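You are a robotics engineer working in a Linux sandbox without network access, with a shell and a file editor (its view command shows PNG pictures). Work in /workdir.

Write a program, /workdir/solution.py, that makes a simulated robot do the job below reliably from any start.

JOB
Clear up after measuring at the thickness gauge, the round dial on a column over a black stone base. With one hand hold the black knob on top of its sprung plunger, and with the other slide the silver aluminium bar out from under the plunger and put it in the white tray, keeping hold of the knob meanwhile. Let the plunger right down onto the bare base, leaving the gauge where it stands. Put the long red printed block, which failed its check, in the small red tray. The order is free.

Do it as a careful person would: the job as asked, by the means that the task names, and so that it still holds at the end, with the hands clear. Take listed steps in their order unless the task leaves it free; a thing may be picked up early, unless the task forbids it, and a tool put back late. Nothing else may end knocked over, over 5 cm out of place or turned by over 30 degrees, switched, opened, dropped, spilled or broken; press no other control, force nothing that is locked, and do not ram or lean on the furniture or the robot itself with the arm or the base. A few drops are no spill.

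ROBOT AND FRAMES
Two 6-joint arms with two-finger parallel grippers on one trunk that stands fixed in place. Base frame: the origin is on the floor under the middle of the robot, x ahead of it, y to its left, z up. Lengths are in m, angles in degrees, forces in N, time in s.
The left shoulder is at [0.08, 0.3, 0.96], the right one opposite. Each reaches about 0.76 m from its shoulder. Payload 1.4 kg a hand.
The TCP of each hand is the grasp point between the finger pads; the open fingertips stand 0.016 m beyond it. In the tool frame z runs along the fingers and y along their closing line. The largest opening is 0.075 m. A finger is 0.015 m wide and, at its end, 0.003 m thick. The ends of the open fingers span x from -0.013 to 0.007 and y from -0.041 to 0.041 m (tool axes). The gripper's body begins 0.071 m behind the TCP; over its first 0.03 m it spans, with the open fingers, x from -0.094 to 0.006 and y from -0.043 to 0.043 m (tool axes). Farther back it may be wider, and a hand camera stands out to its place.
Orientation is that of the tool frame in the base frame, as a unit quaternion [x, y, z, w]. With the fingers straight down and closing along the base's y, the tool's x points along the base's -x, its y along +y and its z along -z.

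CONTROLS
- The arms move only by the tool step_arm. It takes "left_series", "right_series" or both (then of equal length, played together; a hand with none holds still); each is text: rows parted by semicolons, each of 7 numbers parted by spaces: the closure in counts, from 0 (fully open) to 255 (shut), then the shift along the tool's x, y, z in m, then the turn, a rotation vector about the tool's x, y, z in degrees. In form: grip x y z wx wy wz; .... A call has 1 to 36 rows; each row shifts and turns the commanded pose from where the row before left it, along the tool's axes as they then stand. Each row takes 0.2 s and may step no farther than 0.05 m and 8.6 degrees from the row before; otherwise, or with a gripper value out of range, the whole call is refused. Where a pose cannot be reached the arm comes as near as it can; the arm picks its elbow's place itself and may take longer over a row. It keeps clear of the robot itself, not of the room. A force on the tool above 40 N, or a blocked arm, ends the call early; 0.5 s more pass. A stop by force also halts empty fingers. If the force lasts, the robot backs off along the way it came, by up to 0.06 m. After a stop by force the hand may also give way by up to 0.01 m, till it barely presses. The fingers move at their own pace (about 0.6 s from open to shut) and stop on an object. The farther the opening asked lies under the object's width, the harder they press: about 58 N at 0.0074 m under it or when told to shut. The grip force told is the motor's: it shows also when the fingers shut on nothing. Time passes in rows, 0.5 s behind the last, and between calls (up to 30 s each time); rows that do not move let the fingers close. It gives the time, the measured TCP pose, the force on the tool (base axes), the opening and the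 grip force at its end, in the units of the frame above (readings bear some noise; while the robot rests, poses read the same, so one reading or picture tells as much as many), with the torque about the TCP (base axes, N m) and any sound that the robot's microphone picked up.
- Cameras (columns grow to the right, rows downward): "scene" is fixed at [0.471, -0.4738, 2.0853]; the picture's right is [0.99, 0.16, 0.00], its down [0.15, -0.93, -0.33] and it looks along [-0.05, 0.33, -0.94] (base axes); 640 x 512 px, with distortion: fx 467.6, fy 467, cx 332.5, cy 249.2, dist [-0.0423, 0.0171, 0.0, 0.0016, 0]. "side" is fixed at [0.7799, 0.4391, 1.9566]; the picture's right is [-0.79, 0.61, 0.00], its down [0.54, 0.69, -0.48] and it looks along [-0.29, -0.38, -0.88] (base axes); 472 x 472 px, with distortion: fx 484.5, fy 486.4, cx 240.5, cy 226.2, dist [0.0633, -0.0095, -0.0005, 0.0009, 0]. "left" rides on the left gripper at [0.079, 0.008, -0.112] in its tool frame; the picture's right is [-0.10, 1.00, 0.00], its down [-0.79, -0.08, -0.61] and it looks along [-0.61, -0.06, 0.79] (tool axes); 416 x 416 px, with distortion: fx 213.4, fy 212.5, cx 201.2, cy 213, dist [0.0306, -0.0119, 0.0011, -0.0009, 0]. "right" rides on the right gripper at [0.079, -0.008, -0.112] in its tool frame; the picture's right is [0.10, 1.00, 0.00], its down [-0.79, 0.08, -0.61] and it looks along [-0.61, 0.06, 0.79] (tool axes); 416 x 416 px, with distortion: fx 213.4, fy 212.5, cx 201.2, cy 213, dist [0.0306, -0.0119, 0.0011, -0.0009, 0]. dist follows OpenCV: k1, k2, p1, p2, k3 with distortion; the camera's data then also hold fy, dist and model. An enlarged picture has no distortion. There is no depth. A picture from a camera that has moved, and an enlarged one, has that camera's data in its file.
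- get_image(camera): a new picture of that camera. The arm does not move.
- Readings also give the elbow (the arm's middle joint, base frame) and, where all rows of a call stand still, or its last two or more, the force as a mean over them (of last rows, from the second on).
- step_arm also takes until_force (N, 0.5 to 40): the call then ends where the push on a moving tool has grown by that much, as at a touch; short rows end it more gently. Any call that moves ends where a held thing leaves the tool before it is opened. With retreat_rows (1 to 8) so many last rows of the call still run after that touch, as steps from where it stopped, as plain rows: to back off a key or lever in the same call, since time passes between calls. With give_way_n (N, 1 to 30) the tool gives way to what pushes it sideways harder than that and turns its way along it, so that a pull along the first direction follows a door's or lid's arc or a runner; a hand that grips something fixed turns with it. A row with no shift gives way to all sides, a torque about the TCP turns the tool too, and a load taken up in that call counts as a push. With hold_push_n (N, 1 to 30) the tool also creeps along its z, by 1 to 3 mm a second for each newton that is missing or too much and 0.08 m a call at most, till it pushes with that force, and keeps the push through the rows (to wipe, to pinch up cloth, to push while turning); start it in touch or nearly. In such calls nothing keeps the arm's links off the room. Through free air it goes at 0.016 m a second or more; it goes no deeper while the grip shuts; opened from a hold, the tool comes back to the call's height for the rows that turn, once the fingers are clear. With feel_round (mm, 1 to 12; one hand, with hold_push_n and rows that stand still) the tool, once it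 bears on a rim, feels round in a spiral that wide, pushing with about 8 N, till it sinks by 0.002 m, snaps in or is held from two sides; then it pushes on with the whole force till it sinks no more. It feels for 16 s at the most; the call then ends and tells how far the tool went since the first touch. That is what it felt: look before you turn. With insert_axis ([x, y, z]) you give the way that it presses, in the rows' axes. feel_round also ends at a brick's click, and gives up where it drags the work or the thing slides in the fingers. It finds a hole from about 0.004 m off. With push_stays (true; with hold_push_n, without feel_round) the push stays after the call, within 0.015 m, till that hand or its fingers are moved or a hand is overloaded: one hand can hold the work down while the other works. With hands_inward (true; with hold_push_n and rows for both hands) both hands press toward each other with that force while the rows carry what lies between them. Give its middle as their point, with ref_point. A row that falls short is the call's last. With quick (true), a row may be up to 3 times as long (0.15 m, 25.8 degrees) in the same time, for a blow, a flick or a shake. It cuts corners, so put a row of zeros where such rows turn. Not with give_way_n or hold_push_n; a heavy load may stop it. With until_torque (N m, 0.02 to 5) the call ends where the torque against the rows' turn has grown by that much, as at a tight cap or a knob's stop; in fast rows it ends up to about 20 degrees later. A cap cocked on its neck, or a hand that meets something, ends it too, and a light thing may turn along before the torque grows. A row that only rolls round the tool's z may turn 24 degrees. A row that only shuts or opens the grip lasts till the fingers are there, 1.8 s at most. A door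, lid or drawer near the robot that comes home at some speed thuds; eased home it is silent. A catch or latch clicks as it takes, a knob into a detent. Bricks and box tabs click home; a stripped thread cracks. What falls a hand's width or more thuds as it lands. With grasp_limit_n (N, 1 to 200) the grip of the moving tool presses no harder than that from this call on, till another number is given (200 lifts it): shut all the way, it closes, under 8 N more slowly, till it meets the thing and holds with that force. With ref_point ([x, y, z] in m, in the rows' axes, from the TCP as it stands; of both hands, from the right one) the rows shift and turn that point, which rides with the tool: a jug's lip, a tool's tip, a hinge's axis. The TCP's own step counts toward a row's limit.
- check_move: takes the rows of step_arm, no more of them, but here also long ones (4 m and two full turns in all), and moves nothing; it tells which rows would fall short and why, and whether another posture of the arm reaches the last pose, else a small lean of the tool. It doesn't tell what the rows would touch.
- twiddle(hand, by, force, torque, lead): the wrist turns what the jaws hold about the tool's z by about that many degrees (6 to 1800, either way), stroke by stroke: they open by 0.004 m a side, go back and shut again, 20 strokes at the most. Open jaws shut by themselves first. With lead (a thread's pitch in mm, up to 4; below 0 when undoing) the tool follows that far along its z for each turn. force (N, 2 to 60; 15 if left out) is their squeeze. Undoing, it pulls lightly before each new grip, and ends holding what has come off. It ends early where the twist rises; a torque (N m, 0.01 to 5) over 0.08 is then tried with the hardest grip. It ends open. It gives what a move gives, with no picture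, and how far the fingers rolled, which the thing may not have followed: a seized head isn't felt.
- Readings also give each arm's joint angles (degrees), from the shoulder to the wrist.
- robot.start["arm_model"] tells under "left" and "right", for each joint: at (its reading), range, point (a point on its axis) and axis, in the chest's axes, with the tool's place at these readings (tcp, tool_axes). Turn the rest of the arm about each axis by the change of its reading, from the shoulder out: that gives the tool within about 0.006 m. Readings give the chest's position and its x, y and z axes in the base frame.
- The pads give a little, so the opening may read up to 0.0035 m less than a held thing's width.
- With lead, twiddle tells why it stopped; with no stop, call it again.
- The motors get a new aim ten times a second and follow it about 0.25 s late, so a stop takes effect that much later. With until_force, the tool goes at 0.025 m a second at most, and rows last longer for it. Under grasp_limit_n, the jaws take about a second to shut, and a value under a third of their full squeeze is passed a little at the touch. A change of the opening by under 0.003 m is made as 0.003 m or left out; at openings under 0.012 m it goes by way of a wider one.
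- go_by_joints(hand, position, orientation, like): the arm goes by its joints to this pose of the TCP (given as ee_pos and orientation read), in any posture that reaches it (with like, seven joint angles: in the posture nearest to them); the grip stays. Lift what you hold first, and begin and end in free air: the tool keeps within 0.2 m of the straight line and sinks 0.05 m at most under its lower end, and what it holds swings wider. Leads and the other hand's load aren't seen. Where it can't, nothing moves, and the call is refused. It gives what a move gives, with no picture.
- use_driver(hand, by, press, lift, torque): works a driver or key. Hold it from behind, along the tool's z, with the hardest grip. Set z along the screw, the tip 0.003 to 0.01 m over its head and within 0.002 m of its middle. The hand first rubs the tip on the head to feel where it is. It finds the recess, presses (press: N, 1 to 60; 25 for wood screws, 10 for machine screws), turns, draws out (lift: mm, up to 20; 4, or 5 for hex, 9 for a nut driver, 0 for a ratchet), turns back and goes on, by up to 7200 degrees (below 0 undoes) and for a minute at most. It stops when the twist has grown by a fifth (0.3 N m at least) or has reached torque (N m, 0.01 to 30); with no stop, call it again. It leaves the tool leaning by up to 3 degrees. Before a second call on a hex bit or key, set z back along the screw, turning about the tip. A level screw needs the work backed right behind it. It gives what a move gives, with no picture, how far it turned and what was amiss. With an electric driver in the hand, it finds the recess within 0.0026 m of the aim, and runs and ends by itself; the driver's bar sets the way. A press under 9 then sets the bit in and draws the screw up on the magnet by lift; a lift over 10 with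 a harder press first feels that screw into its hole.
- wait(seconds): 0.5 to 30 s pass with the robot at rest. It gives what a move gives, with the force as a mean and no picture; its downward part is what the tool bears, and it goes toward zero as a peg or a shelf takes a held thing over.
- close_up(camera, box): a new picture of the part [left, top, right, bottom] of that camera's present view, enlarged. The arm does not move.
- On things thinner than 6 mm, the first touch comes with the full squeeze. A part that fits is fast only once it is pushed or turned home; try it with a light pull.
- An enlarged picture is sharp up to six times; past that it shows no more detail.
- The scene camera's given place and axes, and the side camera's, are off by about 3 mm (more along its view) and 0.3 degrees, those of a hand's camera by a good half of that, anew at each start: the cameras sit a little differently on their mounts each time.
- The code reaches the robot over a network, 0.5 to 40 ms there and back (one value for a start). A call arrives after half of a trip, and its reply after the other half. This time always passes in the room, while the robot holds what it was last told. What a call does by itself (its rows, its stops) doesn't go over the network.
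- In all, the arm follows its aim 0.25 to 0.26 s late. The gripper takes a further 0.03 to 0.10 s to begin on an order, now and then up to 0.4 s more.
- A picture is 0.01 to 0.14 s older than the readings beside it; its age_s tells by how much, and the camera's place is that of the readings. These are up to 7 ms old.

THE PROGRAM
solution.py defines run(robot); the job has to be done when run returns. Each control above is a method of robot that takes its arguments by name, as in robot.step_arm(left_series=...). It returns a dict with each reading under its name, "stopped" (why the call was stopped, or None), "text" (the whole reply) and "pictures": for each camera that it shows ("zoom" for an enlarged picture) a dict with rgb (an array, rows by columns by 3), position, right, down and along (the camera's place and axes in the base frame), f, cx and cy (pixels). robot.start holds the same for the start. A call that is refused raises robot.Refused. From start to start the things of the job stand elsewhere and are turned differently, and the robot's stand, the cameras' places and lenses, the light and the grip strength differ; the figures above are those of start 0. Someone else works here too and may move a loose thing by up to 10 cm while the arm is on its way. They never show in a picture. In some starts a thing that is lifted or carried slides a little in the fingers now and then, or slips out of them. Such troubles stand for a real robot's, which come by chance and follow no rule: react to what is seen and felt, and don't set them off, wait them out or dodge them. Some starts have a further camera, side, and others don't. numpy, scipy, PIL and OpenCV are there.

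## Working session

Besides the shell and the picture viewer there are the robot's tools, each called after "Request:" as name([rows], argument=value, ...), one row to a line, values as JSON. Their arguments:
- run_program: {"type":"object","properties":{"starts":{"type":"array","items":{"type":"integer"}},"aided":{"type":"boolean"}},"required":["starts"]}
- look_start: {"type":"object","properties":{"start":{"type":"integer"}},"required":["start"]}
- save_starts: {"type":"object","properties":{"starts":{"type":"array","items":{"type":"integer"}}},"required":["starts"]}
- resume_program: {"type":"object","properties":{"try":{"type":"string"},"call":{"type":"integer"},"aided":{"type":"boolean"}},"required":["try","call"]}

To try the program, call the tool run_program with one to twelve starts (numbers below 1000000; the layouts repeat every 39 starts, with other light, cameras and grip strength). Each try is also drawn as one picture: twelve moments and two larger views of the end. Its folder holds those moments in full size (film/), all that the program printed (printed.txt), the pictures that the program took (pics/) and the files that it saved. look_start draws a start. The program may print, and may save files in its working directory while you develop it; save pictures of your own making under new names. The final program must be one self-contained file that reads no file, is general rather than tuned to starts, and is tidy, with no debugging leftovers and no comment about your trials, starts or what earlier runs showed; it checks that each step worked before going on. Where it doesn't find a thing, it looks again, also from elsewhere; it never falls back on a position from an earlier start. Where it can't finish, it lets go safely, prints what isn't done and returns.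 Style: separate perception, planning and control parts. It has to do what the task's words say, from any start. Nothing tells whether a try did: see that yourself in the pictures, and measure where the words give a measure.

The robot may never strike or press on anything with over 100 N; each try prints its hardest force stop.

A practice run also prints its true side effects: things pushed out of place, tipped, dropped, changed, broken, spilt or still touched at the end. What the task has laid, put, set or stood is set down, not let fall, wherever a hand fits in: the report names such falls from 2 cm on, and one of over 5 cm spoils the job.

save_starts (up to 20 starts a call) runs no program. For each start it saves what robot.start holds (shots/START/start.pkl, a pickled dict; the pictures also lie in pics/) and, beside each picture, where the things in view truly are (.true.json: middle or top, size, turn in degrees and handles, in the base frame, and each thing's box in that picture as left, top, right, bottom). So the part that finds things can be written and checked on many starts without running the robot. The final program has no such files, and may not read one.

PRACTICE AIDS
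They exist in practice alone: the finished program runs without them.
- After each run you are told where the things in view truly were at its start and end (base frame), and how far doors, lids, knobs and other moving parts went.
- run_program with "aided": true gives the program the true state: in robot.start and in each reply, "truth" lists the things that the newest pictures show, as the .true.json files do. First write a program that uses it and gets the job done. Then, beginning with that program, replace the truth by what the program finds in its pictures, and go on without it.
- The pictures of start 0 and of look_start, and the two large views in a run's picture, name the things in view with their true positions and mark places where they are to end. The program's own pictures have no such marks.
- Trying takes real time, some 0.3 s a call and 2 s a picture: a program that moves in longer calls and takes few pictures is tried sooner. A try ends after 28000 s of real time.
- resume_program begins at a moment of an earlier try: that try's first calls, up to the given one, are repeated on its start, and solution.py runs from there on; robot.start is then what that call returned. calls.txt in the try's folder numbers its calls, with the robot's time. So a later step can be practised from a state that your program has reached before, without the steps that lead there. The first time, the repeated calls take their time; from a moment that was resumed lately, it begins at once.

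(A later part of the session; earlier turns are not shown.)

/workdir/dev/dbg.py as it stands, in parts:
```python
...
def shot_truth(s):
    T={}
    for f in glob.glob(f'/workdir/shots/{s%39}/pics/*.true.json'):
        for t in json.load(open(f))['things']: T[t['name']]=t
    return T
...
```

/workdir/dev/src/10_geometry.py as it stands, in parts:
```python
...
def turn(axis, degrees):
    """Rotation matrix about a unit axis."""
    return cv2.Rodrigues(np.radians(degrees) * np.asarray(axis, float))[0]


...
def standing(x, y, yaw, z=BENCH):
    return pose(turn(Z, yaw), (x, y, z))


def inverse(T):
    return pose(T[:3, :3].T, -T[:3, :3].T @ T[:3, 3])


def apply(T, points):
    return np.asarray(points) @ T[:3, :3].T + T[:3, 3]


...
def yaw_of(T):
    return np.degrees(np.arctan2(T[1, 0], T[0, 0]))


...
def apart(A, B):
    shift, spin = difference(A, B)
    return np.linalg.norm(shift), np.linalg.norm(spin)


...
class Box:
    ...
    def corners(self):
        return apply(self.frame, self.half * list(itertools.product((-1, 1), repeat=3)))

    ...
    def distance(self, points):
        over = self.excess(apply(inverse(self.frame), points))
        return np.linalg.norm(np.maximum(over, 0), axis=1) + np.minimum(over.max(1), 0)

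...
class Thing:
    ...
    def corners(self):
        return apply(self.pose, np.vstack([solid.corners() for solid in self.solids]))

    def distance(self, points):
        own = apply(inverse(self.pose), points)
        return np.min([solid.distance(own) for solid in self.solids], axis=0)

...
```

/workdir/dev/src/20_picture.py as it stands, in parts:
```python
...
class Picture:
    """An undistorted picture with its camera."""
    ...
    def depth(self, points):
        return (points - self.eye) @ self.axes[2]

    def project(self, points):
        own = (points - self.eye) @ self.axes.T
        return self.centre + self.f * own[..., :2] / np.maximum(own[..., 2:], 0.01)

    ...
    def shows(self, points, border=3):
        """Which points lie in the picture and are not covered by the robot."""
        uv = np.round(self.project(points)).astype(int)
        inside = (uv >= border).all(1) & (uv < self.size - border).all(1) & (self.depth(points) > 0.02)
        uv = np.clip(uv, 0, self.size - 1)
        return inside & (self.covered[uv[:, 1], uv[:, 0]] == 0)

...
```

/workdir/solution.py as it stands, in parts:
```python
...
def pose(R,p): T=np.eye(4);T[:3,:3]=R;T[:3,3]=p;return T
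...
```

View /workdir/view/a.png

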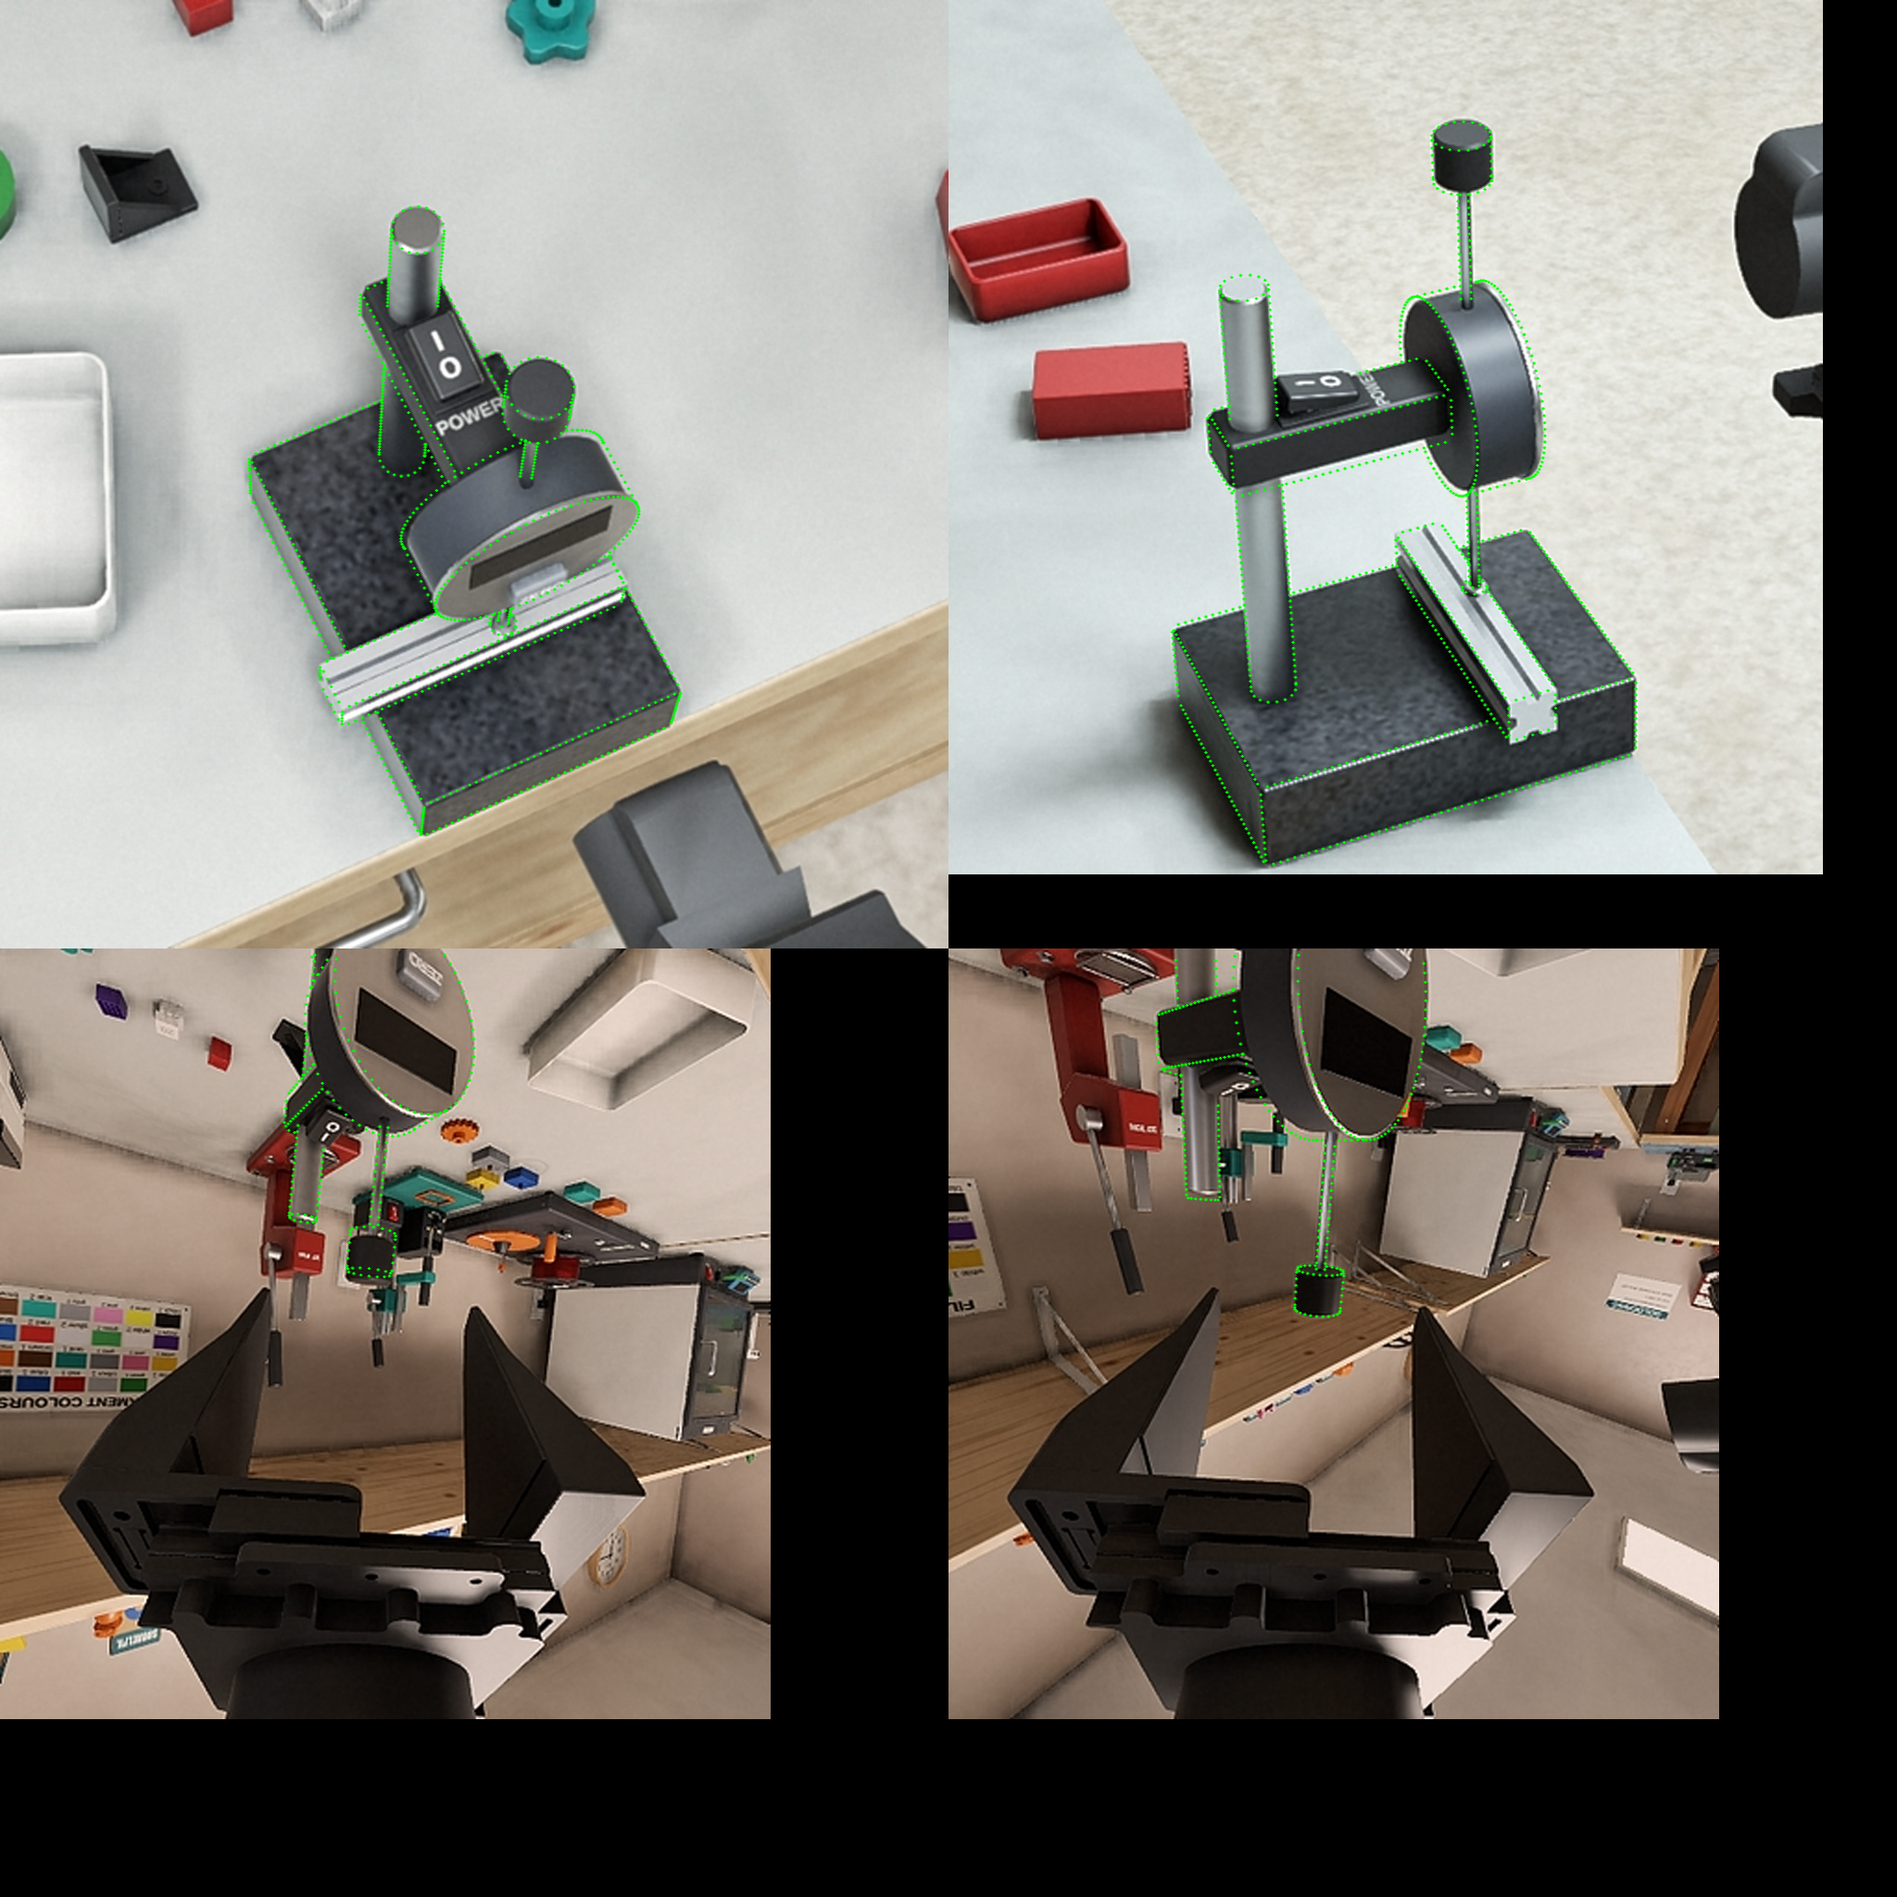

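```bash
cd /workdir/dev/src; cat > 15_arm.py <<'E'
# ======================================================================================
# Geometry: the arms
# ======================================================================================

JOINT_LOW = np.array([-148, -88, 2, -88, 2, -118.0])
JOINT_HIGH = np.array([173, 118, 175, 88, 178, 118.0])
UPPER_ARM, FOREARM, WRIST = np.array([0, 0, 0.264]), np.array([0.245, 0, 0.06]), np.array([0.074, 0, 0])
SHOULDER_OFFSET = 0.02
WRIST_TO_TCP = np.array([0.044, 0, 0.1663])
LEVEL_TOOL = np.array([[0, 0, 1.0], [0, 1, 0], [-1, 0, 0]])    # fingers ahead, camera below
OPEN = 0.075

# A finger's outline in the tool frame: x, z and its thickness there.
FINGER = 0.001 * np.array([(-13, 16, 3), (7, 16, 3), (8, 0, 5), (10, -20, 9), (12, -42, 13), (10, -70, 20),
                           (-40, -70, 20), (-90, -70, 12), (-88, -55, 10), (-64, -45, 9), (-44, -31, 7),
                           (-30, -19, 5), (-19, -3, 4)])
FINGER_RIM = np.vstack([np.linspace(a, b, int(np.hypot(*(b - a)[:2]) / 0.009) + 1, endpoint=False)
                        for a, b in zip(FINGER, np.roll(FINGER, -1, 0))])
# The rest of the hand as spheres in the tool frame: x, y, z and radius.
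PALM = 0.001 * np.array([(x, y, -82, 12) for x in (-83, -50, -17) for y in (-40, -14, 14, 40)]
                        + [(-44, 0, z, 32) for z in (-112, -138, -166)] + [(-86, 0, -105, 17)])
CAMERA_STALK = 0.001 * np.array([(x, 0, -123, 12) for x in (0, 20, 40, 60)]
                                + [(90, y, -123, 16) for y in (-9, 9)])


def tool_rotation(heading, pitch, roll=0.0):
    """Fingers pointing along a compass heading, pitched down from the level, and rolled."""
    return turn(Z, heading) @ turn(Y, pitch) @ turn(X, roll) @ LEVEL_TOOL


def finger_points(outline, opening, side):
    """The inner and outer face of one finger in the tool frame."""
    x, z, thickness = outline.T
    return np.vstack([np.stack([x, side * (opening / 2 + out * thickness), z], 1) for out in (0, 1)])


def hand_spheres(opening):
    fingers = np.vstack([finger_points(FINGER_RIM, opening, side) for side in (-1, 1)])
    return np.vstack([np.pad(fingers, ((0, 0), (0, 1))), PALM, CAMERA_STALK])


class Arm:
    """Kinematics of one arm; joint angles are the six moving ones, in degrees."""

    def __init__(self, side):
        self.mirror = -1 if side == "left" else 1
        self.root = np.array([0.06, -0.3 * self.mirror, 0.96])

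    def links(self, q):
        """Shoulder, elbow, the wrist's two joints, the wrist motor's axis, and the tool's pose."""
        R = turn(Z, self.mirror * q[0])
        shoulder = self.root + SHOULDER_OFFSET * R[:, 0]
        elbow = shoulder + R @ turn(Y, q[1]) @ UPPER_ARM
        bend = elbow + R @ turn(Y, q[1] + q[2] - 90) @ FOREARM
        R = R @ turn(Y, q[1] + q[2] + q[3] - 90)
        wrist = bend + R @ WRIST
        tool = R @ turn(Z, self.mirror * (90 - q[4])) @ turn(X, self.mirror * q[5]) @ LEVEL_TOOL
        return shoulder, elbow, bend, wrist, R[:, 2], pose(tool, wrist + tool @ WRIST_TO_TCP)

    def tool(self, q):
        return self.links(q)[-1]

    def joints(self, T):
        """The joint angles for a pose of the tool, or None where the arm is too short."""
        wrist = apply(T, -WRIST_TO_TCP) - self.root
        heading = np.degrees(np.arctan2(wrist[1], wrist[0]))
        N = turn(Z, -heading) @ T[:3, :3] @ LEVEL_TOOL.T
        pitch, swing = np.arctan2(-N[2, 0], N[0, 0]), np.arcsin(np.clip(N[1, 0], -1, 1))
        out = np.hypot(*wrist[:2]) - SHOULDER_OFFSET - WRIST[0] * np.cos(pitch)
        up = wrist[2] + WRIST[0] * np.sin(pitch)
        a, b = np.linalg.norm(UPPER_ARM), np.linalg.norm(FOREARM)
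        cosine = (out * out + up * up - a * a - b * b) / (2 * a * b)
        if abs(cosine) > 1:
            return None
        fold = np.arccos(cosine)
        lean = np.arctan2(out, up) - np.arctan2(b * np.sin(fold), a + b * cosine)
        elbow = fold + np.arctan2(FOREARM[2], FOREARM[0])
        q = np.degrees([0, lean, elbow, pitch - lean - elbow + np.pi / 2, np.pi / 2 - self.mirror * swing,
                        self.mirror * np.arctan2(-N[1, 2], N[1, 1])])
        q[0] = self.mirror * heading
        return q

    def link_spheres(self, q):
        """Spheres round the arm from the shoulder to the wrist."""
        shoulder, elbow, bend, wrist, motor, _ = self.links(q)
        centres = np.vstack([np.linspace(shoulder, elbow, 6), np.linspace(elbow, bend, 7)[1:],
                             (bend + wrist) / 2, wrist + 0.056 * motor])
        return np.hstack([centres, np.array([[0.045] * 4 + [0.055] * 4 + [0.042] * 4 + [0.042, 0.04]]).T])

    def spheres(self, q, hand):
        """Spheres round the whole arm; hand holds those of the hand, in the tool frame."""
        own = np.hstack([apply(self.tool(q), hand[:, :3]), hand[:, 3:]])
        return np.vstack([own, self.link_spheres(q)])


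def joint_room(q):
    """Degrees left to the nearest end of a joint's range."""
    return -np.inf if q is None else min((q - JOINT_LOW).min(), (JOINT_HIGH - q).min())


E
cat > 40_paths.py <<'E'
# ======================================================================================
# Planning: free space and paths
# ======================================================================================

CLUTTER = BENCH + 0.055            # all small things on the bench are lower than this
REST = np.array([0, -15, 110, 55, 90, 0.0])


class Space:
    """What an arm has to keep clear of: things, a level surface, and the other arm."""

    def __init__(self, things, level=BENCH, other=None):
        self.things, self.level = things, level
        self.other = None if other is None else other[other[:, 3] > 0]

    def gaps(self, spheres):
        centres, radii = spheres[:, :3], spheres[:, 3]
        gaps = centres[:, 2] - self.level
        for thing in self.things:
            near = np.linalg.norm(centres - thing.middle, axis=1) < np.linalg.norm(thing.size) / 2 + 0.1
            if near.any():
                gaps[near] = np.minimum(gaps[near], thing.distance(centres[near]))
        if self.other is not None:
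            spans = np.linalg.norm(centres[:, None] - self.other[:, :3], axis=2) - self.other[:, 3]
            gaps = np.minimum(gaps, spans.min(1))
        return gaps - radii

    def clearance(self, arm, q, hand):
        """The least distance of the arm from anything, its own upper links included."""
        spheres = arm.spheres(q, hand)
        own, links = spheres[:len(hand)], spheres[len(hand):len(hand) + 11]
        spans = np.linalg.norm(own[:, None, :3] - links[:, :3], axis=2) - links[:, 3] - own[:, 3:]
        return min(self.gaps(np.vstack([own, spheres[len(hand) + 3:]])).min(), spans.min() + 0.02)


def find_path(arm, start, goal, hand, space, margin=0.03):
    """Corner points of a free path in joint space, or None. Near its ends it may come as
    close to things as the ends themselves are."""
    ends = [(arm.tool(q), space.clearance(arm, q, hand)) for q in (start, goal)]

    def allowed(q):
        T = arm.tool(q)
        least = min(margin, *(gap - 0.003 + 0.15 * apart(T, end)[0] for end, gap in ends))
        return space.clearance(arm, q, hand) >= least

    def free(a, b):
        count = int(np.abs((b - a) * (1, 1, 1, 0.6, 0.5, 0.3)).max() / 2) + 2
        shares = np.linspace(0, 1, count + 1)[1:-1]
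        return all(allowed(a + (b - a) * share) for share in shares[np.argsort(np.abs(shares - 0.5))])

    def length(*corners):
        return sum(np.linalg.norm((b - a) * (1, 1, 1, 0.5, 0.4, 0.25)) for a, b in zip(corners, corners[1:]))

    if free(start, goal):
        return [start, goal]
    random = np.random.default_rng(0)
    vias = [REST]
    for _ in range(300):
        share = random.random()
        scatter = random.standard_normal(6) * (15, 20, 20, 20, 15, 15) * random.random()
        vias.append(np.clip(start + (goal - start) * share + scatter, JOINT_LOW + 8, JOINT_HIGH - 8))
    vias = sorted(filter(allowed, vias), key=lambda via: length(start, via, goal))[:80]
    first, last = [], []
    for via in vias:
        onward, back = free(via, goal), free(start, via)
        if onward and back:
            return [start, via, goal]
        first += [via] * back
        last += [via] * onward
    for a, b in sorted(itertools.product(first, last), key=lambda pair: length(start, *pair, goal))[:60]:
        if free(a, b):
            return [start, a, b, goal]
    return None


def eased(curve, shift_step, turn_step):
    """Poses along curve(0 to 1) in steps no longer than given, starting and ending softly."""
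    shares = np.linspace(0, 1, 41)
    poses = [curve(share) for share in shares]
    effort = [max(shift / shift_step, angle / turn_step) + 1e-6
              for shift, angle in itertools.starmap(apart, zip(poses, poses[1:]))]
    effort = np.concatenate([[0], np.cumsum(effort)])
    count = 1
    while True:
        speed = np.minimum(np.minimum(np.arange(count) + 1, count - np.arange(count)) / 3, 1)
        if speed.sum() >= effort[-1]:
            return [curve(share) for share in np.interp(np.cumsum(speed) / speed.sum() * effort[-1], effort, shares)]
        count += 1


E
cd ..; cat > e2.py <<'E'
import pickle
np.set_printoptions(precision=4,suppress=True,linewidth=170)
def true_things(T):
    b=T['profile offcut'];k=T['thickness gauge lifting knob'];yaw=b['yaw']+90
    g=np.array(k['centre'])-turn(Z,yaw)@[PLUNGER_X,0,0] if 'thickness gauge' not in T else T['thickness gauge']['centre']
    G=standing(g[0],g[1],yaw)
    o={'gauge':GAUGE.at(G),'plunger':PLUNGER.at(G@pose(place=(PLUNGER_X,0,STONE+k['now']))),'bar':BAR.at(standing(*b['centre'][:2],b['yaw'],b['foot_top_z'][0]))}
    for n,th,dy in(('flake tray',WHITE_TRAY,90),('rough printed block',BLOCK,90),('red parts tray',RED_TRAY,0)):
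        o[th.name]=th.at(standing(*T[n]['centre'][:2],T[n]['yaw']+dy))
    return o
def run(robot):
    TT={t['name']:t for t in robot.start['truth']};o=true_things(TT);log=[];S={'r':robot.start}
    arms={h:Arm(h) for h in('left','right')}
    rp=lambda h:pose(Rotation.from_quat(S['r'][h+'_orientation']).as_matrix(),S['r'][h+'_ee_pos'])
    aim={h:rp(h) for h in arms}
    def play(h,Ts):
        for i in range(0,len(Ts),36):
            rows=[]
            for B in Ts[i:i+36]:
                D=inverse(aim[h])@B;aim[h]=B
                rows.append('0 %.5f %.5f %.5f %.3f %.3f %.3f'%(*D[:3,3],*np.degrees(Rotation.from_matrix(D[:3,:3]).as_rotvec())))
            S['r']=robot.step_arm(**{h+'_series':';'.join(rows)})
            ex=[f'{a}: {b}' for a,b in S['r'].items() if a=='stopped' and b or 'reach' in a or 'sound' in a]
            if ex: print('  !!',ex)
    def go(h,q):
        A=arms[h];oth='left' if h=='right' else 'right'
        sp=Space(list(o.values()),CLUTTER,arms[oth].spheres(arms[oth].joints(rp(oth)),hand_spheres(OPEN)))
        path=find_path(A,A.joints(aim[h]),q,hand_spheres(OPEN),sp)
        if path is None: print('no path');return False
        Ts=[]
        for a,b in zip(path,path[1:]): Ts+=eased(lambda s:A.tool(a+(b-a)*s),0.04,7.5)
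        play(h,Ts+[Ts[-1]]);return True
    def keep(tag,h,r):
        log.append(dict(tag=tag,cam=h,r={k:v for k,v in S['r'].items() if k not in('truth','pictures')},pic=r['pictures']['zoom'],truth=r['truth']))
    def look(tag,h,T):
        q=arms[h].joints(T)
        if joint_room(q)<3: print(tag,'unreachable',q);return
        if Space(list(o.values())).clearance(arms[h],q,hand_spheres(OPEN))<0.018: print(tag,'tight');return
        if go(h,q): keep(tag,h,robot.close_up(camera=h,box=[0,0,416,416]));keep(tag+'2',h,robot.close_up(camera=h,box=[80,0,330,250]))
    for h in arms: go(h,REST)
    for cam in('scene','side'):
        if cam not in robot.start['pictures']: continue
        H,W=robot.start['pictures'][cam]['rgb'].shape[:2]
        r=robot.close_up(camera=cam,box=[0,0,W,H]);keep('full',cam,r);P=Picture(r['pictures']['zoom'])
        for n,rad in(('gauge',0.16),('white tray',0.11),('block',0.08),('red tray',0.08)):
            c=o[n].middle;uv=P.project(c);rr=rad*P.f/P.depth(c)
            if P.shows(c[None])[0]: keep(n,cam,robot.close_up(camera=cam,box=[int(max(0,uv[0]-rr)),int(max(0,uv[1]-rr)),int(min(W,uv[0]+rr)),int(min(H,uv[1]+rr))]))
    K=apply(o['plunger'].pose,KNOB_HEIGHT*Z);hd=lambda h,P:np.degrees(np.arctan2(*(P-arms[h].root)[1::-1]))
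    az=hd('right',K)
    for pi,d,dz,da in((42,0.13,-0.13,0),(25,0.10,-0.02,0),(20,0.05,0,0),(10,0.05,0,20)):
        R=tool_rotation(az+da,pi);look('knob','right',pose(R,K-d*R[:,2]+dz*Z))
    for n in('block','red tray'):
        for pi,d,ro in((60,0.09,0),(80,0.06,50)):
            c=o[n].middle;R=tool_rotation(hd('right',c),pi,ro);look(n,'right',pose(R,c-d*R[:,2]))
    go('right',REST)
    B=apply(o['gauge'].pose,(-0.028,0.057,0.06));gy=yaw_of(o['gauge'].pose)
    for a2,pi,d in((-40,45,0.15),(-90,37,0.10),(-90,37,0.05)):
        R=tool_rotation(gy+a2,pi);look('bar','left',pose(R,B-d*R[:,2]))
    for pi,d,ro in((50,0.13,0),(70,0.09,-40)):
        c=o['white tray'].middle;R=tool_rotation(hd('left',c),pi,ro);look('white tray','left',pose(R,c-d*R[:,2]))
    go('left',REST)
    pickle.dump((TT,log),open('e2.pkl','wb'))
E
cat src/*.py e2.py > ../solution.py
```

```text
(no output)
```

Request:
run_program(starts=[0,2,5,36], aided=true)

```text
start 0: the program ran to its end; ended at 42 s after 50 calls; force stops 0; side effects: none; picture: runs/005_start0/film.png
truly, at the start (base frame, m): thickness gauge lifting knob middle [0.497, -0.02, 1.087], slid to 0.0195 (shut 0.0, open 0.04); profile offcut middle [0.502, -0.01, 0.91], turned -90.0 degrees; flake tray middle [0.555, 0.307, 0.88], turned 165.0 degrees; rough printed block middle [0.493, -0.326, 0.872], turned -7.0 degrees; red parts tray middle [0.586, -0.488, 0.873], turned 111.0 degrees; thickness gauge middle [0.53, -0.02, 0.975], turned -90.0 degrees; assembly bench prints drawer middle [0.646, -0.47, 0.745], slid to 0.0 (shut 0.0, open 0.33); thickness gauge power switch middle [0.56, -0.02, 1.037], turned to -12.0 degrees (shut -12.0, open 12.0); assembly bench fittings drawer middle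 [0.646, 0.08, 0.745], slid to 0.0 (shut 0.0, open 0.33); printed gear middle [0.76, 0.27, 0.869], turned -90.0 degrees; printed knob middle [0.75, -0.17, 0.871], turned -90.0 degrees; ribbon roll middle [0.78, -0.34, 0.881], turned -90.0 degrees; ribbon roll middle [0.78, -0.25, 0.881], turned -90.0 degrees; printed housing middle [0.78, 0.36, 0.869], turned -90.0 degrees; battery cell middle [0.765, -0.46, 0.869], turned -90.0 degrees; first printed roller bearing middle [0.79, 0.18, 0.879], slid to 0.0 (shut 0.0, open 0.006)
truly, at the end (base frame, m): thickness gauge lifting knob middle [0.497, -0.02, 1.087], slid to 0.0195 (shut 0.0, open 0.04); profile offcut middle [0.502, -0.01, 0.91], turned -90.0 degrees; flake tray middle [0.555, 0.307, 0.88], turned 165.0 degrees; rough printed block middle [0.493, -0.326, 0.872], turned -7.0 degrees; red parts tray middle [0.586, -0.488, 0.873], turned 111.0 degrees; thickness gauge zero button middle [0.48, -0.02, 1.003], slid to -0.0 (shut 0.0, open 0.003); thickness gauge power switch middle [0.56, -0.02, 1.037], turned to -12.0 degrees (shut -12.0, open 12.0); thickness gauge middle [0.53, -0.02, 0.975], turned -90.0 degrees; assembly bench prints drawer middle [0.646, -0.47, 0.745], slid to 0.0 (shut 0.0, open 0.33); printed gear middle [0.76, 0.27, 0.869], turned -90.0 degrees
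truly, parts that move: thickness gauge lifting knob slides from 0 (shut) to 40 (open) mm: 19.5 at the start, 19.5 to 19.5 on the way, 19.5 at the end; assembly bench prints drawer slides from 0 (shut) to 330 (open) mm: 0 at the start, 0 to 0 on the way, 0 at the end; thickness gauge power switch turns from -12 (shut) to 12 (open) degrees: -12 at the start, -12 to -12 on the way, -12 at the end; assembly bench fittings drawer slides from 0 (shut) to 330 (open) mm: 0 at the start, 0 to 0 on the way, 0 at the end; first printed roller bearing slides from 0 (shut) to 6 (open) mm: 0 at the start, 0 to 0 on the way, 0 at the end; thickness gauge zero button slides from 0 (shut) to 3 (open) mm: -0 at the start, -0 to -0 on the way, -0 at the end; second printed roller bearing slides from 0 (shut) to 6 (open) mm: 0 at the start, 0 to 0 on the way, 0 at the end; third printed roller bearing slides from 0 (shut) to 6 (open) mm: 0 at the start, 0 to 0 on the way, 0 at the end
red tray unreachable None

start 2: the program ran to its end; ended at 36 s after 41 calls; force stops 0; side effects: none; picture: runs/005_start2/film.png
truly, at the start (base frame, m): thickness gauge lifting knob middle [0.497, -0.02, 1.087], slid to 0.0195 (shut 0.0, open 0.04); profile offcut middle [0.502, -0.01, 0.91], turned -90.0 degrees; flake tray middle [0.593, 0.198, 0.88], turned 78.0 degrees; rough printed block middle [0.626, -0.275, 0.872], turned 91.0 degrees; red parts tray middle [0.614, -0.405, 0.873], turned 116.0 degrees; thickness gauge middle [0.53, -0.02, 0.975], turned -90.0 degrees; thickness gauge zero button middle [0.48, -0.02, 1.003], slid to -0.0 (shut 0.0, open 0.003); assembly bench prints drawer middle [0.646, -0.47, 0.745], slid to 0.0 (shut 0.0, open 0.33); thickness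 gauge power switch middle [0.56, -0.02, 1.037], turned to -12.0 degrees (shut -12.0, open 12.0); assembly bench fittings drawer middle [0.646, 0.08, 0.745], slid to 0.0 (shut 0.0, open 0.33); printed gear middle [0.76, 0.27, 0.869], turned -90.0 degrees; printed knob middle [0.75, -0.17, 0.871], turned -90.0 degrees; ribbon roll middle [0.78, -0.34, 0.881], turned -90.0 degrees; ribbon roll middle [0.78, -0.25, 0.881], turned -90.0 degrees; printed housing middle [0.78, 0.36, 0.869], turned -90.0 degrees; battery cell middle [0.765, -0.46, 0.869], turned -90.0 degrees
truly, at the end (base frame, m): thickness gauge lifting knob middle [0.497, -0.02, 1.087], slid to 0.0195 (shut 0.0, open 0.04); profile offcut middle [0.502, -0.01, 0.91], turned -90.0 degrees; flake tray middle [0.593, 0.198, 0.88], turned 78.0 degrees; rough printed block middle [0.626, -0.275, 0.872], turned 91.0 degrees; red parts tray middle [0.614, -0.405, 0.873], turned 116.0 degrees; thickness gauge zero button middle [0.48, -0.02, 1.003], slid to -0.0 (shut 0.0, open 0.003); thickness gauge power switch middle [0.56, -0.02, 1.037], turned to -12.0 degrees (shut -12.0, open 12.0); thickness gauge middle [0.53, -0.02, 0.975], turned -90.0 degrees; assembly bench prints drawer middle [0.646, -0.47, 0.745], slid to 0.0 (shut 0.0, open 0.33); printed gear middle [0.76, 0.27, 0.869], turned -90.0 degrees
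truly, parts that move: thickness gauge lifting knob slides from 0 (shut) to 40 (open) mm: 19.5 at the start, 19.5 to 19.5 on the way, 19.5 at the end; thickness gauge zero button slides from 0 (shut) to 3 (open) mm: -0 at the start, -0 to -0 on the way, -0 at the end; assembly bench prints drawer slides from 0 (shut) to 330 (open) mm: 0 at the start, 0 to 0 on the way, 0 at the end; thickness gauge power switch turns from -12 (shut) to 12 (open) degrees: -12 at the start, -12 to -12 on the way, -12 at the end; assembly bench fittings drawer slides from 0 (shut) to 330 (open) mm: 0 at the start, 0 to 0 on the way, 0 at the end; second printed roller bearing slides from 0 (shut) to 6 (open) mm: 0 at the start, 0 to 0 on the way, 0 at the end; first printed roller bearing slides from 0 (shut) to 6 (open) mm: 0 at the start, 0 to 0 on the way, 0 at the end; third printed roller bearing slides from 0 (shut) to 6 (open) mm: 0 at the start, 0 to 0 on the way, 0 at the end
no path
block unreachable None
no path
red tray unreachable None

start 5: the program ran to its end; ended at 43 s after 50 calls; force stops 0; side effects: none; picture: runs/005_start5/film.png
truly, at the start (base frame, m): thickness gauge lifting knob middle [0.497, 0.08, 1.087], slid to 0.0195 (shut 0.0, open 0.04); profile offcut middle [0.502, 0.09, 0.91], turned -90.0 degrees; flake tray middle [0.563, 0.304, 0.88], turned 153.0 degrees; rough printed block middle [0.566, -0.276, 0.872], turned 180.0 degrees; red parts tray middle [0.483, -0.324, 0.873], turned 174.0 degrees; thickness gauge middle [0.53, 0.08, 0.975], turned -90.0 degrees; assembly bench prints drawer middle [0.646, -0.37, 0.745], slid to 0.0 (shut 0.0, open 0.33); assembly bench fittings drawer middle [0.646, 0.18, 0.745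], slid to 0.0 (shut 0.0, open 0.33); thickness gauge power switch middle [0.56, 0.08, 1.037], turned to -12.0 degrees (shut -12.0, open 12.0); printed gear middle [0.76, 0.37, 0.869], turned -90.0 degrees; battery cell middle [0.765, -0.36, 0.869], turned -90.0 degrees; ribbon roll middle [0.78, -0.24, 0.881], turned -90.0 degrees; first printed roller bearing middle [0.79, 0.28, 0.879], slid to 0.0 (shut 0.0, open 0.006); printed roller middle [0.79, 0.28, 0.868], turned -90.0 degrees; battery cell middle [0.765, -0.45, 0.869], turned -90.0 degrees; printed bracket middle [0.75, 0.12, 0.877], turned -90.0 degrees
truly, at the end (base frame, m): thickness gauge lifting knob middle [0.497, 0.08, 1.087], slid to 0.0195 (shut 0.0, open 0.04); profile offcut middle [0.502, 0.09, 0.91], turned -90.0 degrees; flake tray middle [0.563, 0.304, 0.88], turned 153.0 degrees; rough printed block middle [0.566, -0.276, 0.872], turned 180.0 degrees; red parts tray middle [0.483, -0.324, 0.873], turned 174.0 degrees; thickness gauge middle [0.53, 0.08, 0.975], turned -90.0 degrees; thickness gauge power switch middle [0.56, 0.08, 1.037], turned to -12.0 degrees (shut -12.0, open 12.0); assembly bench prints drawer middle [0.646, -0.37, 0.745], slid to 0.0 (shut 0.0, open 0.33); assembly bench fittings drawer middle [0.646, 0.18, 0.745], slid to 0.0 (shut 0.0, open 0.33); printed gear middle [0.76, 0.37, 0.869], turned -90.0 degrees
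truly, parts that move: thickness gauge lifting knob slides from 0 (shut) to 40 (open) mm: 19.5 at the start, 19.5 to 19.5 on the way, 19.5 at the end; assembly bench prints drawer slides from 0 (shut) to 330 (open) mm: 0 at the start, 0 to 0 on the way, 0 at the end; assembly bench fittings drawer slides from 0 (shut) to 330 (open) mm: 0 at the start, 0 to 0 on the way, 0 at the end; thickness gauge power switch turns from -12 (shut) to 12 (open) degrees: -12 at the start, -12 to -12 on the way, -12 at the end; first printed roller bearing slides from 0 (shut) to 6 (open) mm: 0 at the start, 0 to 0 on the way, 0 at the end; thickness gauge zero button slides from 0 (shut) to 3 (open) mm: -0 at the start, -0 to -0 on the way, -0 at the end; second printed roller bearing slides from 0 (shut) to 6 (open) mm: 0 at the start, 0 to 0 on the way, 0 at the end; third printed roller bearing slides from 0 (shut) to 6 (open) mm: 0 at the start, 0 to 0 on the way, 0 at the end
bar unreachable [ -3.0042  42.3416  53.6516  87.9853  37.1044 -94.9839]

start 36: the program ran to its end; ended at 27 s after 32 calls; force stops 0; side effects: none; picture: runs/005_start36/film.png
truly, at the start (base frame, m): thickness gauge lifting knob middle [0.547, 0.08, 1.087], slid to 0.0195 (shut 0.0, open 0.04); profile offcut middle [0.552, 0.09, 0.91], turned -90.0 degrees; flake tray middle [0.677, 0.423, 0.88], turned 93.0 degrees; rough printed block middle [0.728, -0.179, 0.872], turned 60.0 degrees; red parts tray middle [0.659, -0.312, 0.873], turned -65.0 degrees; thickness gauge zero button middle [0.53, 0.08, 1.003], slid to -0.0 (shut 0.0, open 0.003); thickness gauge middle [0.58, 0.08, 0.975], turned -90.0 degrees; assembly bench prints drawer middle [0.696, -0.37,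 0.745], slid to 0.0 (shut 0.0, open 0.33); thickness gauge power switch middle [0.61, 0.08, 1.037], turned to -12.0 degrees (shut -12.0, open 12.0); assembly bench fittings drawer middle [0.696, 0.18, 0.745], slid to 0.0 (shut 0.0, open 0.33); printed gear middle [0.81, 0.37, 0.869], turned -90.0 degrees; battery cell middle [0.815, -0.36, 0.869], turned -90.0 degrees; ribbon roll middle [0.83, -0.24, 0.881], turned -90.0 degrees; printed bracket middle [0.8, 0.12, 0.877], turned -90.0 degrees; battery cell middle [0.815, -0.45, 0.869], turned -90.0 degrees; first printed roller bearing middle [0.84, 0.28, 0.879], slid to 0.0 (shut 0.0, open 0.006)
truly, at the end (base frame, m): thickness gauge lifting knob middle [0.547, 0.08, 1.087], slid to 0.0195 (shut 0.0, open 0.04); profile offcut middle [0.552, 0.09, 0.91], turned -90.0 degrees; flake tray middle [0.677, 0.423, 0.88], turned 93.0 degrees; rough printed block middle [0.728, -0.179, 0.872], turned 60.0 degrees; red parts tray middle [0.659, -0.312, 0.873], turned -65.0 degrees; thickness gauge zero button middle [0.53, 0.08, 1.003], slid to -0.0 (shut 0.0, open 0.003); thickness gauge middle [0.58, 0.08, 0.975], turned -90.0 degrees; thickness gauge power switch middle [0.61, 0.08, 1.037], turned to -12.0 degrees (shut -12.0, open 12.0)
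truly, parts that move: thickness gauge lifting knob slides from 0 (shut) to 40 (open) mm: 19.5 at the start, 19.5 to 19.5 on the way, 19.5 at the end; thickness gauge zero button slides from 0 (shut) to 3 (open) mm: -0 at the start, -0 to -0 on the way, -0 at the end; assembly bench prints drawer slides from 0 (shut) to 330 (open) mm: 0 at the start, 0 to 0 on the way, 0 at the end; thickness gauge power switch turns from -12 (shut) to 12 (open) degrees: -12 at the start, -12 to -12 on the way, -12 at the end; assembly bench fittings drawer slides from 0 (shut) to 330 (open) mm: 0 at the start, 0 to 0 on the way, 0 at the end; first printed roller bearing slides from 0 (shut) to 6 (open) mm: 0 at the start, 0 to 0 on the way, 0 at the end; second printed roller bearing slides from 0 (shut) to 6 (open) mm: 0 at the start, 0 to 0 on the way, 0 at the end; third printed roller bearing slides from 0 (shut) to 6 (open) mm: 0 at the start, 0 to 0 on the way, 0 at the end
block unreachable None
block unreachable None
no path
red tray unreachable None
bar unreachable None
bar unreachable [  1.9481  57.936   32.2771  87.2039  37.0439 -86.7651]
white tray unreachable None
```

```bash
cd /workdir/dev; cat > r1.py <<'E'
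from dbg import *
arms={h:Arm(h) for h in('left','right')}
def rng(A,c,az):
    ok=[p for p in range(20,121,5) if joint_room(A.joints(pose(tool_rotation(az,p),c)))>4 and A.joints(pose(tool_rotation(az,p),c))[2]>25]
    return ok
def summ(A,th,off):
    c=th.middle+[0,0,0.012];y=yaw_of(th.pose)+off
    ok=sorted(set(rng(A,c,y)+rng(A,c,y+180)))
    return f'{ok[0]:3d}-{ok[-1]:3d}' if ok else '   -   '
for s in range(39):
    o=true_things(shot_truth(s));A=arms['right'];line=f'{s:2d}'
    for n in('block','red tray'):
        th=o[n];d=th.middle-A.root;rel=(yaw_of(th.pose)-np.degrees(np.arctan2(d[1],d[0]))+90)%180-90
        mm=[m for m in range(0,91,5) if any([p for p in rng(A,th.middle+[0,0,.012],yaw_of(th.pose)+sg*m+k) if p>=35] for sg in(-1,1) for k in(0,180))]
        line+=f' | {n} r={np.hypot(*d[:2]):.2f} rel={rel:4.0f} W {summ(A,th,0)} L {summ(A,th,90)} mis {mm[0] if mm else -1:2d} leftW {summ(arms["left"],th,0)}'
    A=arms['left'];B=apply(o['gauge'].pose,(-0.028,0.057,0.06));ok=rng(A,B,yaw_of(o['gauge'].pose)-90)
    d=o['white tray'].middle-A.root;ok2=rng(A,o['white tray'].middle-0.045*d/np.linalg.norm(d),np.degrees(np.arctan2(d[1],d[0])))
    print(line,'| bar',ok[:1],ok[-1:],f'wt r={np.hypot(*d[:2]):.2f}',ok2[-1:])
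E
python3 r1.py
```

```text
 0 | block r=0.43 rel=  86 W  35-120 L  20- 90 mis  0 leftW    -    | red tray r=0.56 rel= -49 W  20- 60 L  20- 60 mis  0 leftW    -    | bar [20] [65] wt r=0.50 [90]
 1 | block r=0.60 rel= -65 W  20- 20 L  20- 55 mis 10 leftW  20- 35 | red tray r=0.67 rel= -69 W    -    L  20- 35 mis 40 leftW    -    | bar [20] [50] wt r=0.52 [85]
 2 | block r=0.57 rel=  -2 W  20- 65 L    -    mis  0 leftW    -    | red tray r=0.56 rel= -53 W  20- 55 L  20- 60 mis  0 leftW    -    | bar [20] [65] wt r=0.54 [80]
 3 | block r=0.62 rel= -88 W    -    L  20- 50 mis 35 leftW    -    | red tray r=0.48 rel=  13 W  20- 85 L  20-120 mis  0 leftW    -    | bar [20] [65] wt r=0.49 [90]
 4 | block r=0.63 rel=   9 W  20- 50 L    -    mis  0 leftW    -    | red tray r=0.70 rel=  36 W  20- 20 L    -    mis -1 leftW    -    | bar [] [] wt r=0.78 [20]
 5 | block r=0.51 rel=  87 W    -    L  20- 75 mis  5 leftW    -    | red tray r=0.42 rel=  -3 W  20- 95 L  35-120 mis  0 leftW    -    | bar [20] [80] wt r=0.50 [85]
 6 | block r=0.50 rel=  22 W  20- 80 L  20-120 mis  0 leftW    -    | red tray r=0.55 rel=  61 W  20-120 L  20- 65 mis  0 leftW    -    | bar [20] [80] wt r=0.50 [85]
 7 | block r=0.67 rel= -28 W  20- 35 L    -    mis  0 leftW    -    | red tray r=0.68 rel=  54 W    -    L  20- 25 mis 35 leftW    -    | bar [] [] wt r=0.79 []
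 8 | block r=0.49 rel=  -0 W  20- 80 L  65-110 mis  0 leftW    -    | red tray r=0.53 rel= -60 W  20-120 L  20- 70 mis  0 leftW    -    | bar [20] [75] wt r=0.53 [80]
 9 | block r=0.54 rel=  60 W  20-120 L  20- 70 mis  0 leftW    -    | red tray r=0.51 rel=  36 W  20- 75 L  20- 75 mis  0 leftW    -    | bar [20] [75] wt r=0.54 [80]
10 | block r=0.36 rel=  55 W  20-120 L  20-105 mis  0 leftW    -    | red tray r=0.51 rel=  34 W  20- 75 L  20- 75 mis  0 leftW    -    | bar [] [] wt r=0.90 []
11 | block r=0.59 rel= -64 W  20- 30 L  20- 55 mis  5 leftW  20- 40 | red tray r=0.52 rel= -67 W  20-120 L  20- 75 mis  0 leftW    -    | bar [20] [75] wt r=0.58 [70]
12 | block r=0.49 rel=  80 W  25-120 L  20- 80 mis  0 leftW    -    | red tray r=0.48 rel=   1 W  20- 80 L  55-120 mis  0 leftW    -    | bar [20] [75] wt r=0.58 [70]
13 | block r=0.52 rel=  -1 W  20- 75 L    -    mis  0 leftW    -    | red tray r=0.66 rel=   1 W  20- 40 L    -    mis  0 leftW    -    | bar [] [] wt r=0.94 []
14 | block r=0.53 rel=  -2 W  20- 70 L    -    mis  0 leftW    -    | red tray r=0.53 rel=   6 W  20- 70 L    -    mis  0 leftW    -    | bar [20] [65] wt r=0.47 [95]
15 | block r=0.62 rel= -80 W    -    L  20- 50 mis 30 leftW  20- 25 | red tray r=0.49 rel= -72 W  20-120 L  20- 80 mis  0 leftW    -    | bar [20] [80] wt r=0.47 [90]
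16 | block r=0.53 rel=  37 W  20- 70 L  20- 70 mis  0 leftW    -    | red tray r=0.65 rel=  68 W    -    L  20- 45 mis 25 leftW    -    | bar [20] [55] wt r=0.51 [85]
17 | block r=0.74 rel= -38 W    -    L    -    mis -1 leftW    -    | red tray r=0.69 rel= -23 W  20- 30 L    -    mis 10 leftW    -    | bar [] [] wt r=0.70 [40]
18 | block r=0.52 rel= -58 W  20-120 L  20- 75 mis  0 leftW  20- 35 | red tray r=0.55 rel= -61 W  20-120 L  20- 65 mis  0 leftW    -    | bar [20] [75] wt r=0.63 [60]
19 | block r=0.59 rel=  79 W    -    L  20- 60 mis 20 leftW    -    | red tray r=0.55 rel=   9 W  20- 65 L    -    mis  0 leftW    -    | bar [20] [65] wt r=0.53 [80]
20 | block r=0.48 rel=  51 W  20- 85 L  20- 85 mis  0 leftW    -    | red tray r=0.47 rel=  62 W  20-120 L  20- 85 mis  0 leftW    -    | bar [20] [75] wt r=0.51 [85]
21 | block r=0.64 rel=  -3 W  20- 45 L    -    mis  0 leftW    -    | red tray r=0.61 rel= -18 W  20- 50 L    -    mis  0 leftW    -    | bar [20] [75] wt r=0.51 [85]
22 | block r=0.52 rel=   8 W  20- 75 L    -    mis  0 leftW    -    | red tray r=0.59 rel= -43 W  20- 50 L  20- 45 mis  0 leftW    -    | bar [20] [50] wt r=0.62 [60]
23 | block r=0.60 rel=  16 W  20- 55 L    -    mis  0 leftW    -    | red tray r=0.65 rel=  -5 W  20- 45 L    -    mis  0 leftW    -    | bar [20] [50] wt r=0.59 [70]
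24 | block r=0.56 rel= -11 W  20- 65 L    -    mis  0 leftW    -    | red tray r=0.61 rel= -23 W  20- 50 L    -    mis  0 leftW    -    | bar [20] [50] wt r=0.56 [75]
25 | block r=0.45 rel=  50 W  20- 95 L  20- 90 mis  0 leftW    -    | red tray r=0.58 rel= -11 W  20- 60 L    -    mis  0 leftW    -    | bar [20] [75] wt r=0.48 [90]
26 | block r=0.53 rel= -68 W  20-120 L  20- 70 mis  0 leftW  20- 20 | red tray r=0.57 rel=  -6 W  20- 60 L    -    mis  0 leftW    -    | bar [20] [65] wt r=0.46 [95]
27 | block r=0.54 rel=   5 W  20- 70 L    -    mis  0 leftW    -    | red tray r=0.63 rel= -44 W  20- 40 L  20- 35 mis  0 leftW    -    | bar [20] [50] wt r=0.56 [75]
28 | block r=0.49 rel= -85 W  50-120 L  20- 80 mis  0 leftW  20- 20 | red tray r=0.56 rel= -84 W    -    L  20- 65 mis 15 leftW    -    | bar [20] [65] wt r=0.52 [85]
29 | block r=0.53 rel= -29 W  20- 70 L  20-120 mis  0 leftW  20- 35 | red tray r=0.55 rel=  -3 W  20- 65 L    -    mis  0 leftW    -    | bar [20] [80] wt r=0.60 [65]
30 | block r=0.52 rel=  68 W  20-120 L  20- 75 mis  0 leftW    -    | red tray r=0.41 rel=  43 W  20-100 L  20-100 mis  0 leftW    -    | bar [] [] wt r=0.82 []
31 | block r=0.42 rel= -73 W  20-120 L  20- 95 mis  0 leftW    -    | red tray r=0.55 rel=  13 W  20- 65 L    -    mis  0 leftW    -    | bar [20] [75] wt r=0.48 [90]
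32 | block r=0.54 rel= -30 W  20- 70 L  20-120 mis  0 leftW    -    | red tray r=0.72 rel=  59 W    -    L    -    mis -1 leftW    -    | bar [] [] wt r=0.65 [55]
33 | block r=0.47 rel= -59 W  20-120 L  20- 85 mis  0 leftW    -    | red tray r=0.54 rel= -53 W  20- 60 L  20- 65 mis  0 leftW    -    | bar [20] [75] wt r=0.57 [75]
34 | block r=0.56 rel=  62 W  20-120 L  20- 60 mis  0 leftW    -    | red tray r=0.56 rel=  68 W  20- 35 L  20- 65 mis  0 leftW    -    | bar [20] [65] wt r=0.56 [75]
35 | block r=0.49 rel= -74 W  20-120 L  20- 80 mis  0 leftW  20- 30 | red tray r=0.56 rel= -77 W    -    L  20- 65 mis 10 leftW    -    | bar [20] [55] wt r=0.49 [90]
36 | block r=0.68 rel= -40 W  20- 25 L    -    mis 15 leftW    -    | red tray r=0.60 rel= -64 W  20- 25 L  20- 55 mis  5 leftW    -    | bar [20] [55] wt r=0.63 [60]
37 | block r=0.51 rel= -29 W  20- 75 L  20-120 mis  0 leftW  20- 35 | red tray r=0.48 rel=  33 W  20- 85 L  20-120 mis  0 leftW    -    | bar [20] [75] wt r=0.49 [90]
38 | block r=0.66 rel=  47 W  20- 25 L  20- 25 mis 15 leftW    -    | red tray r=0.64 rel= -14 W  20- 45 L    -    mis  0 leftW    -    | bar [20] [45] wt r=0.61 [65]
```

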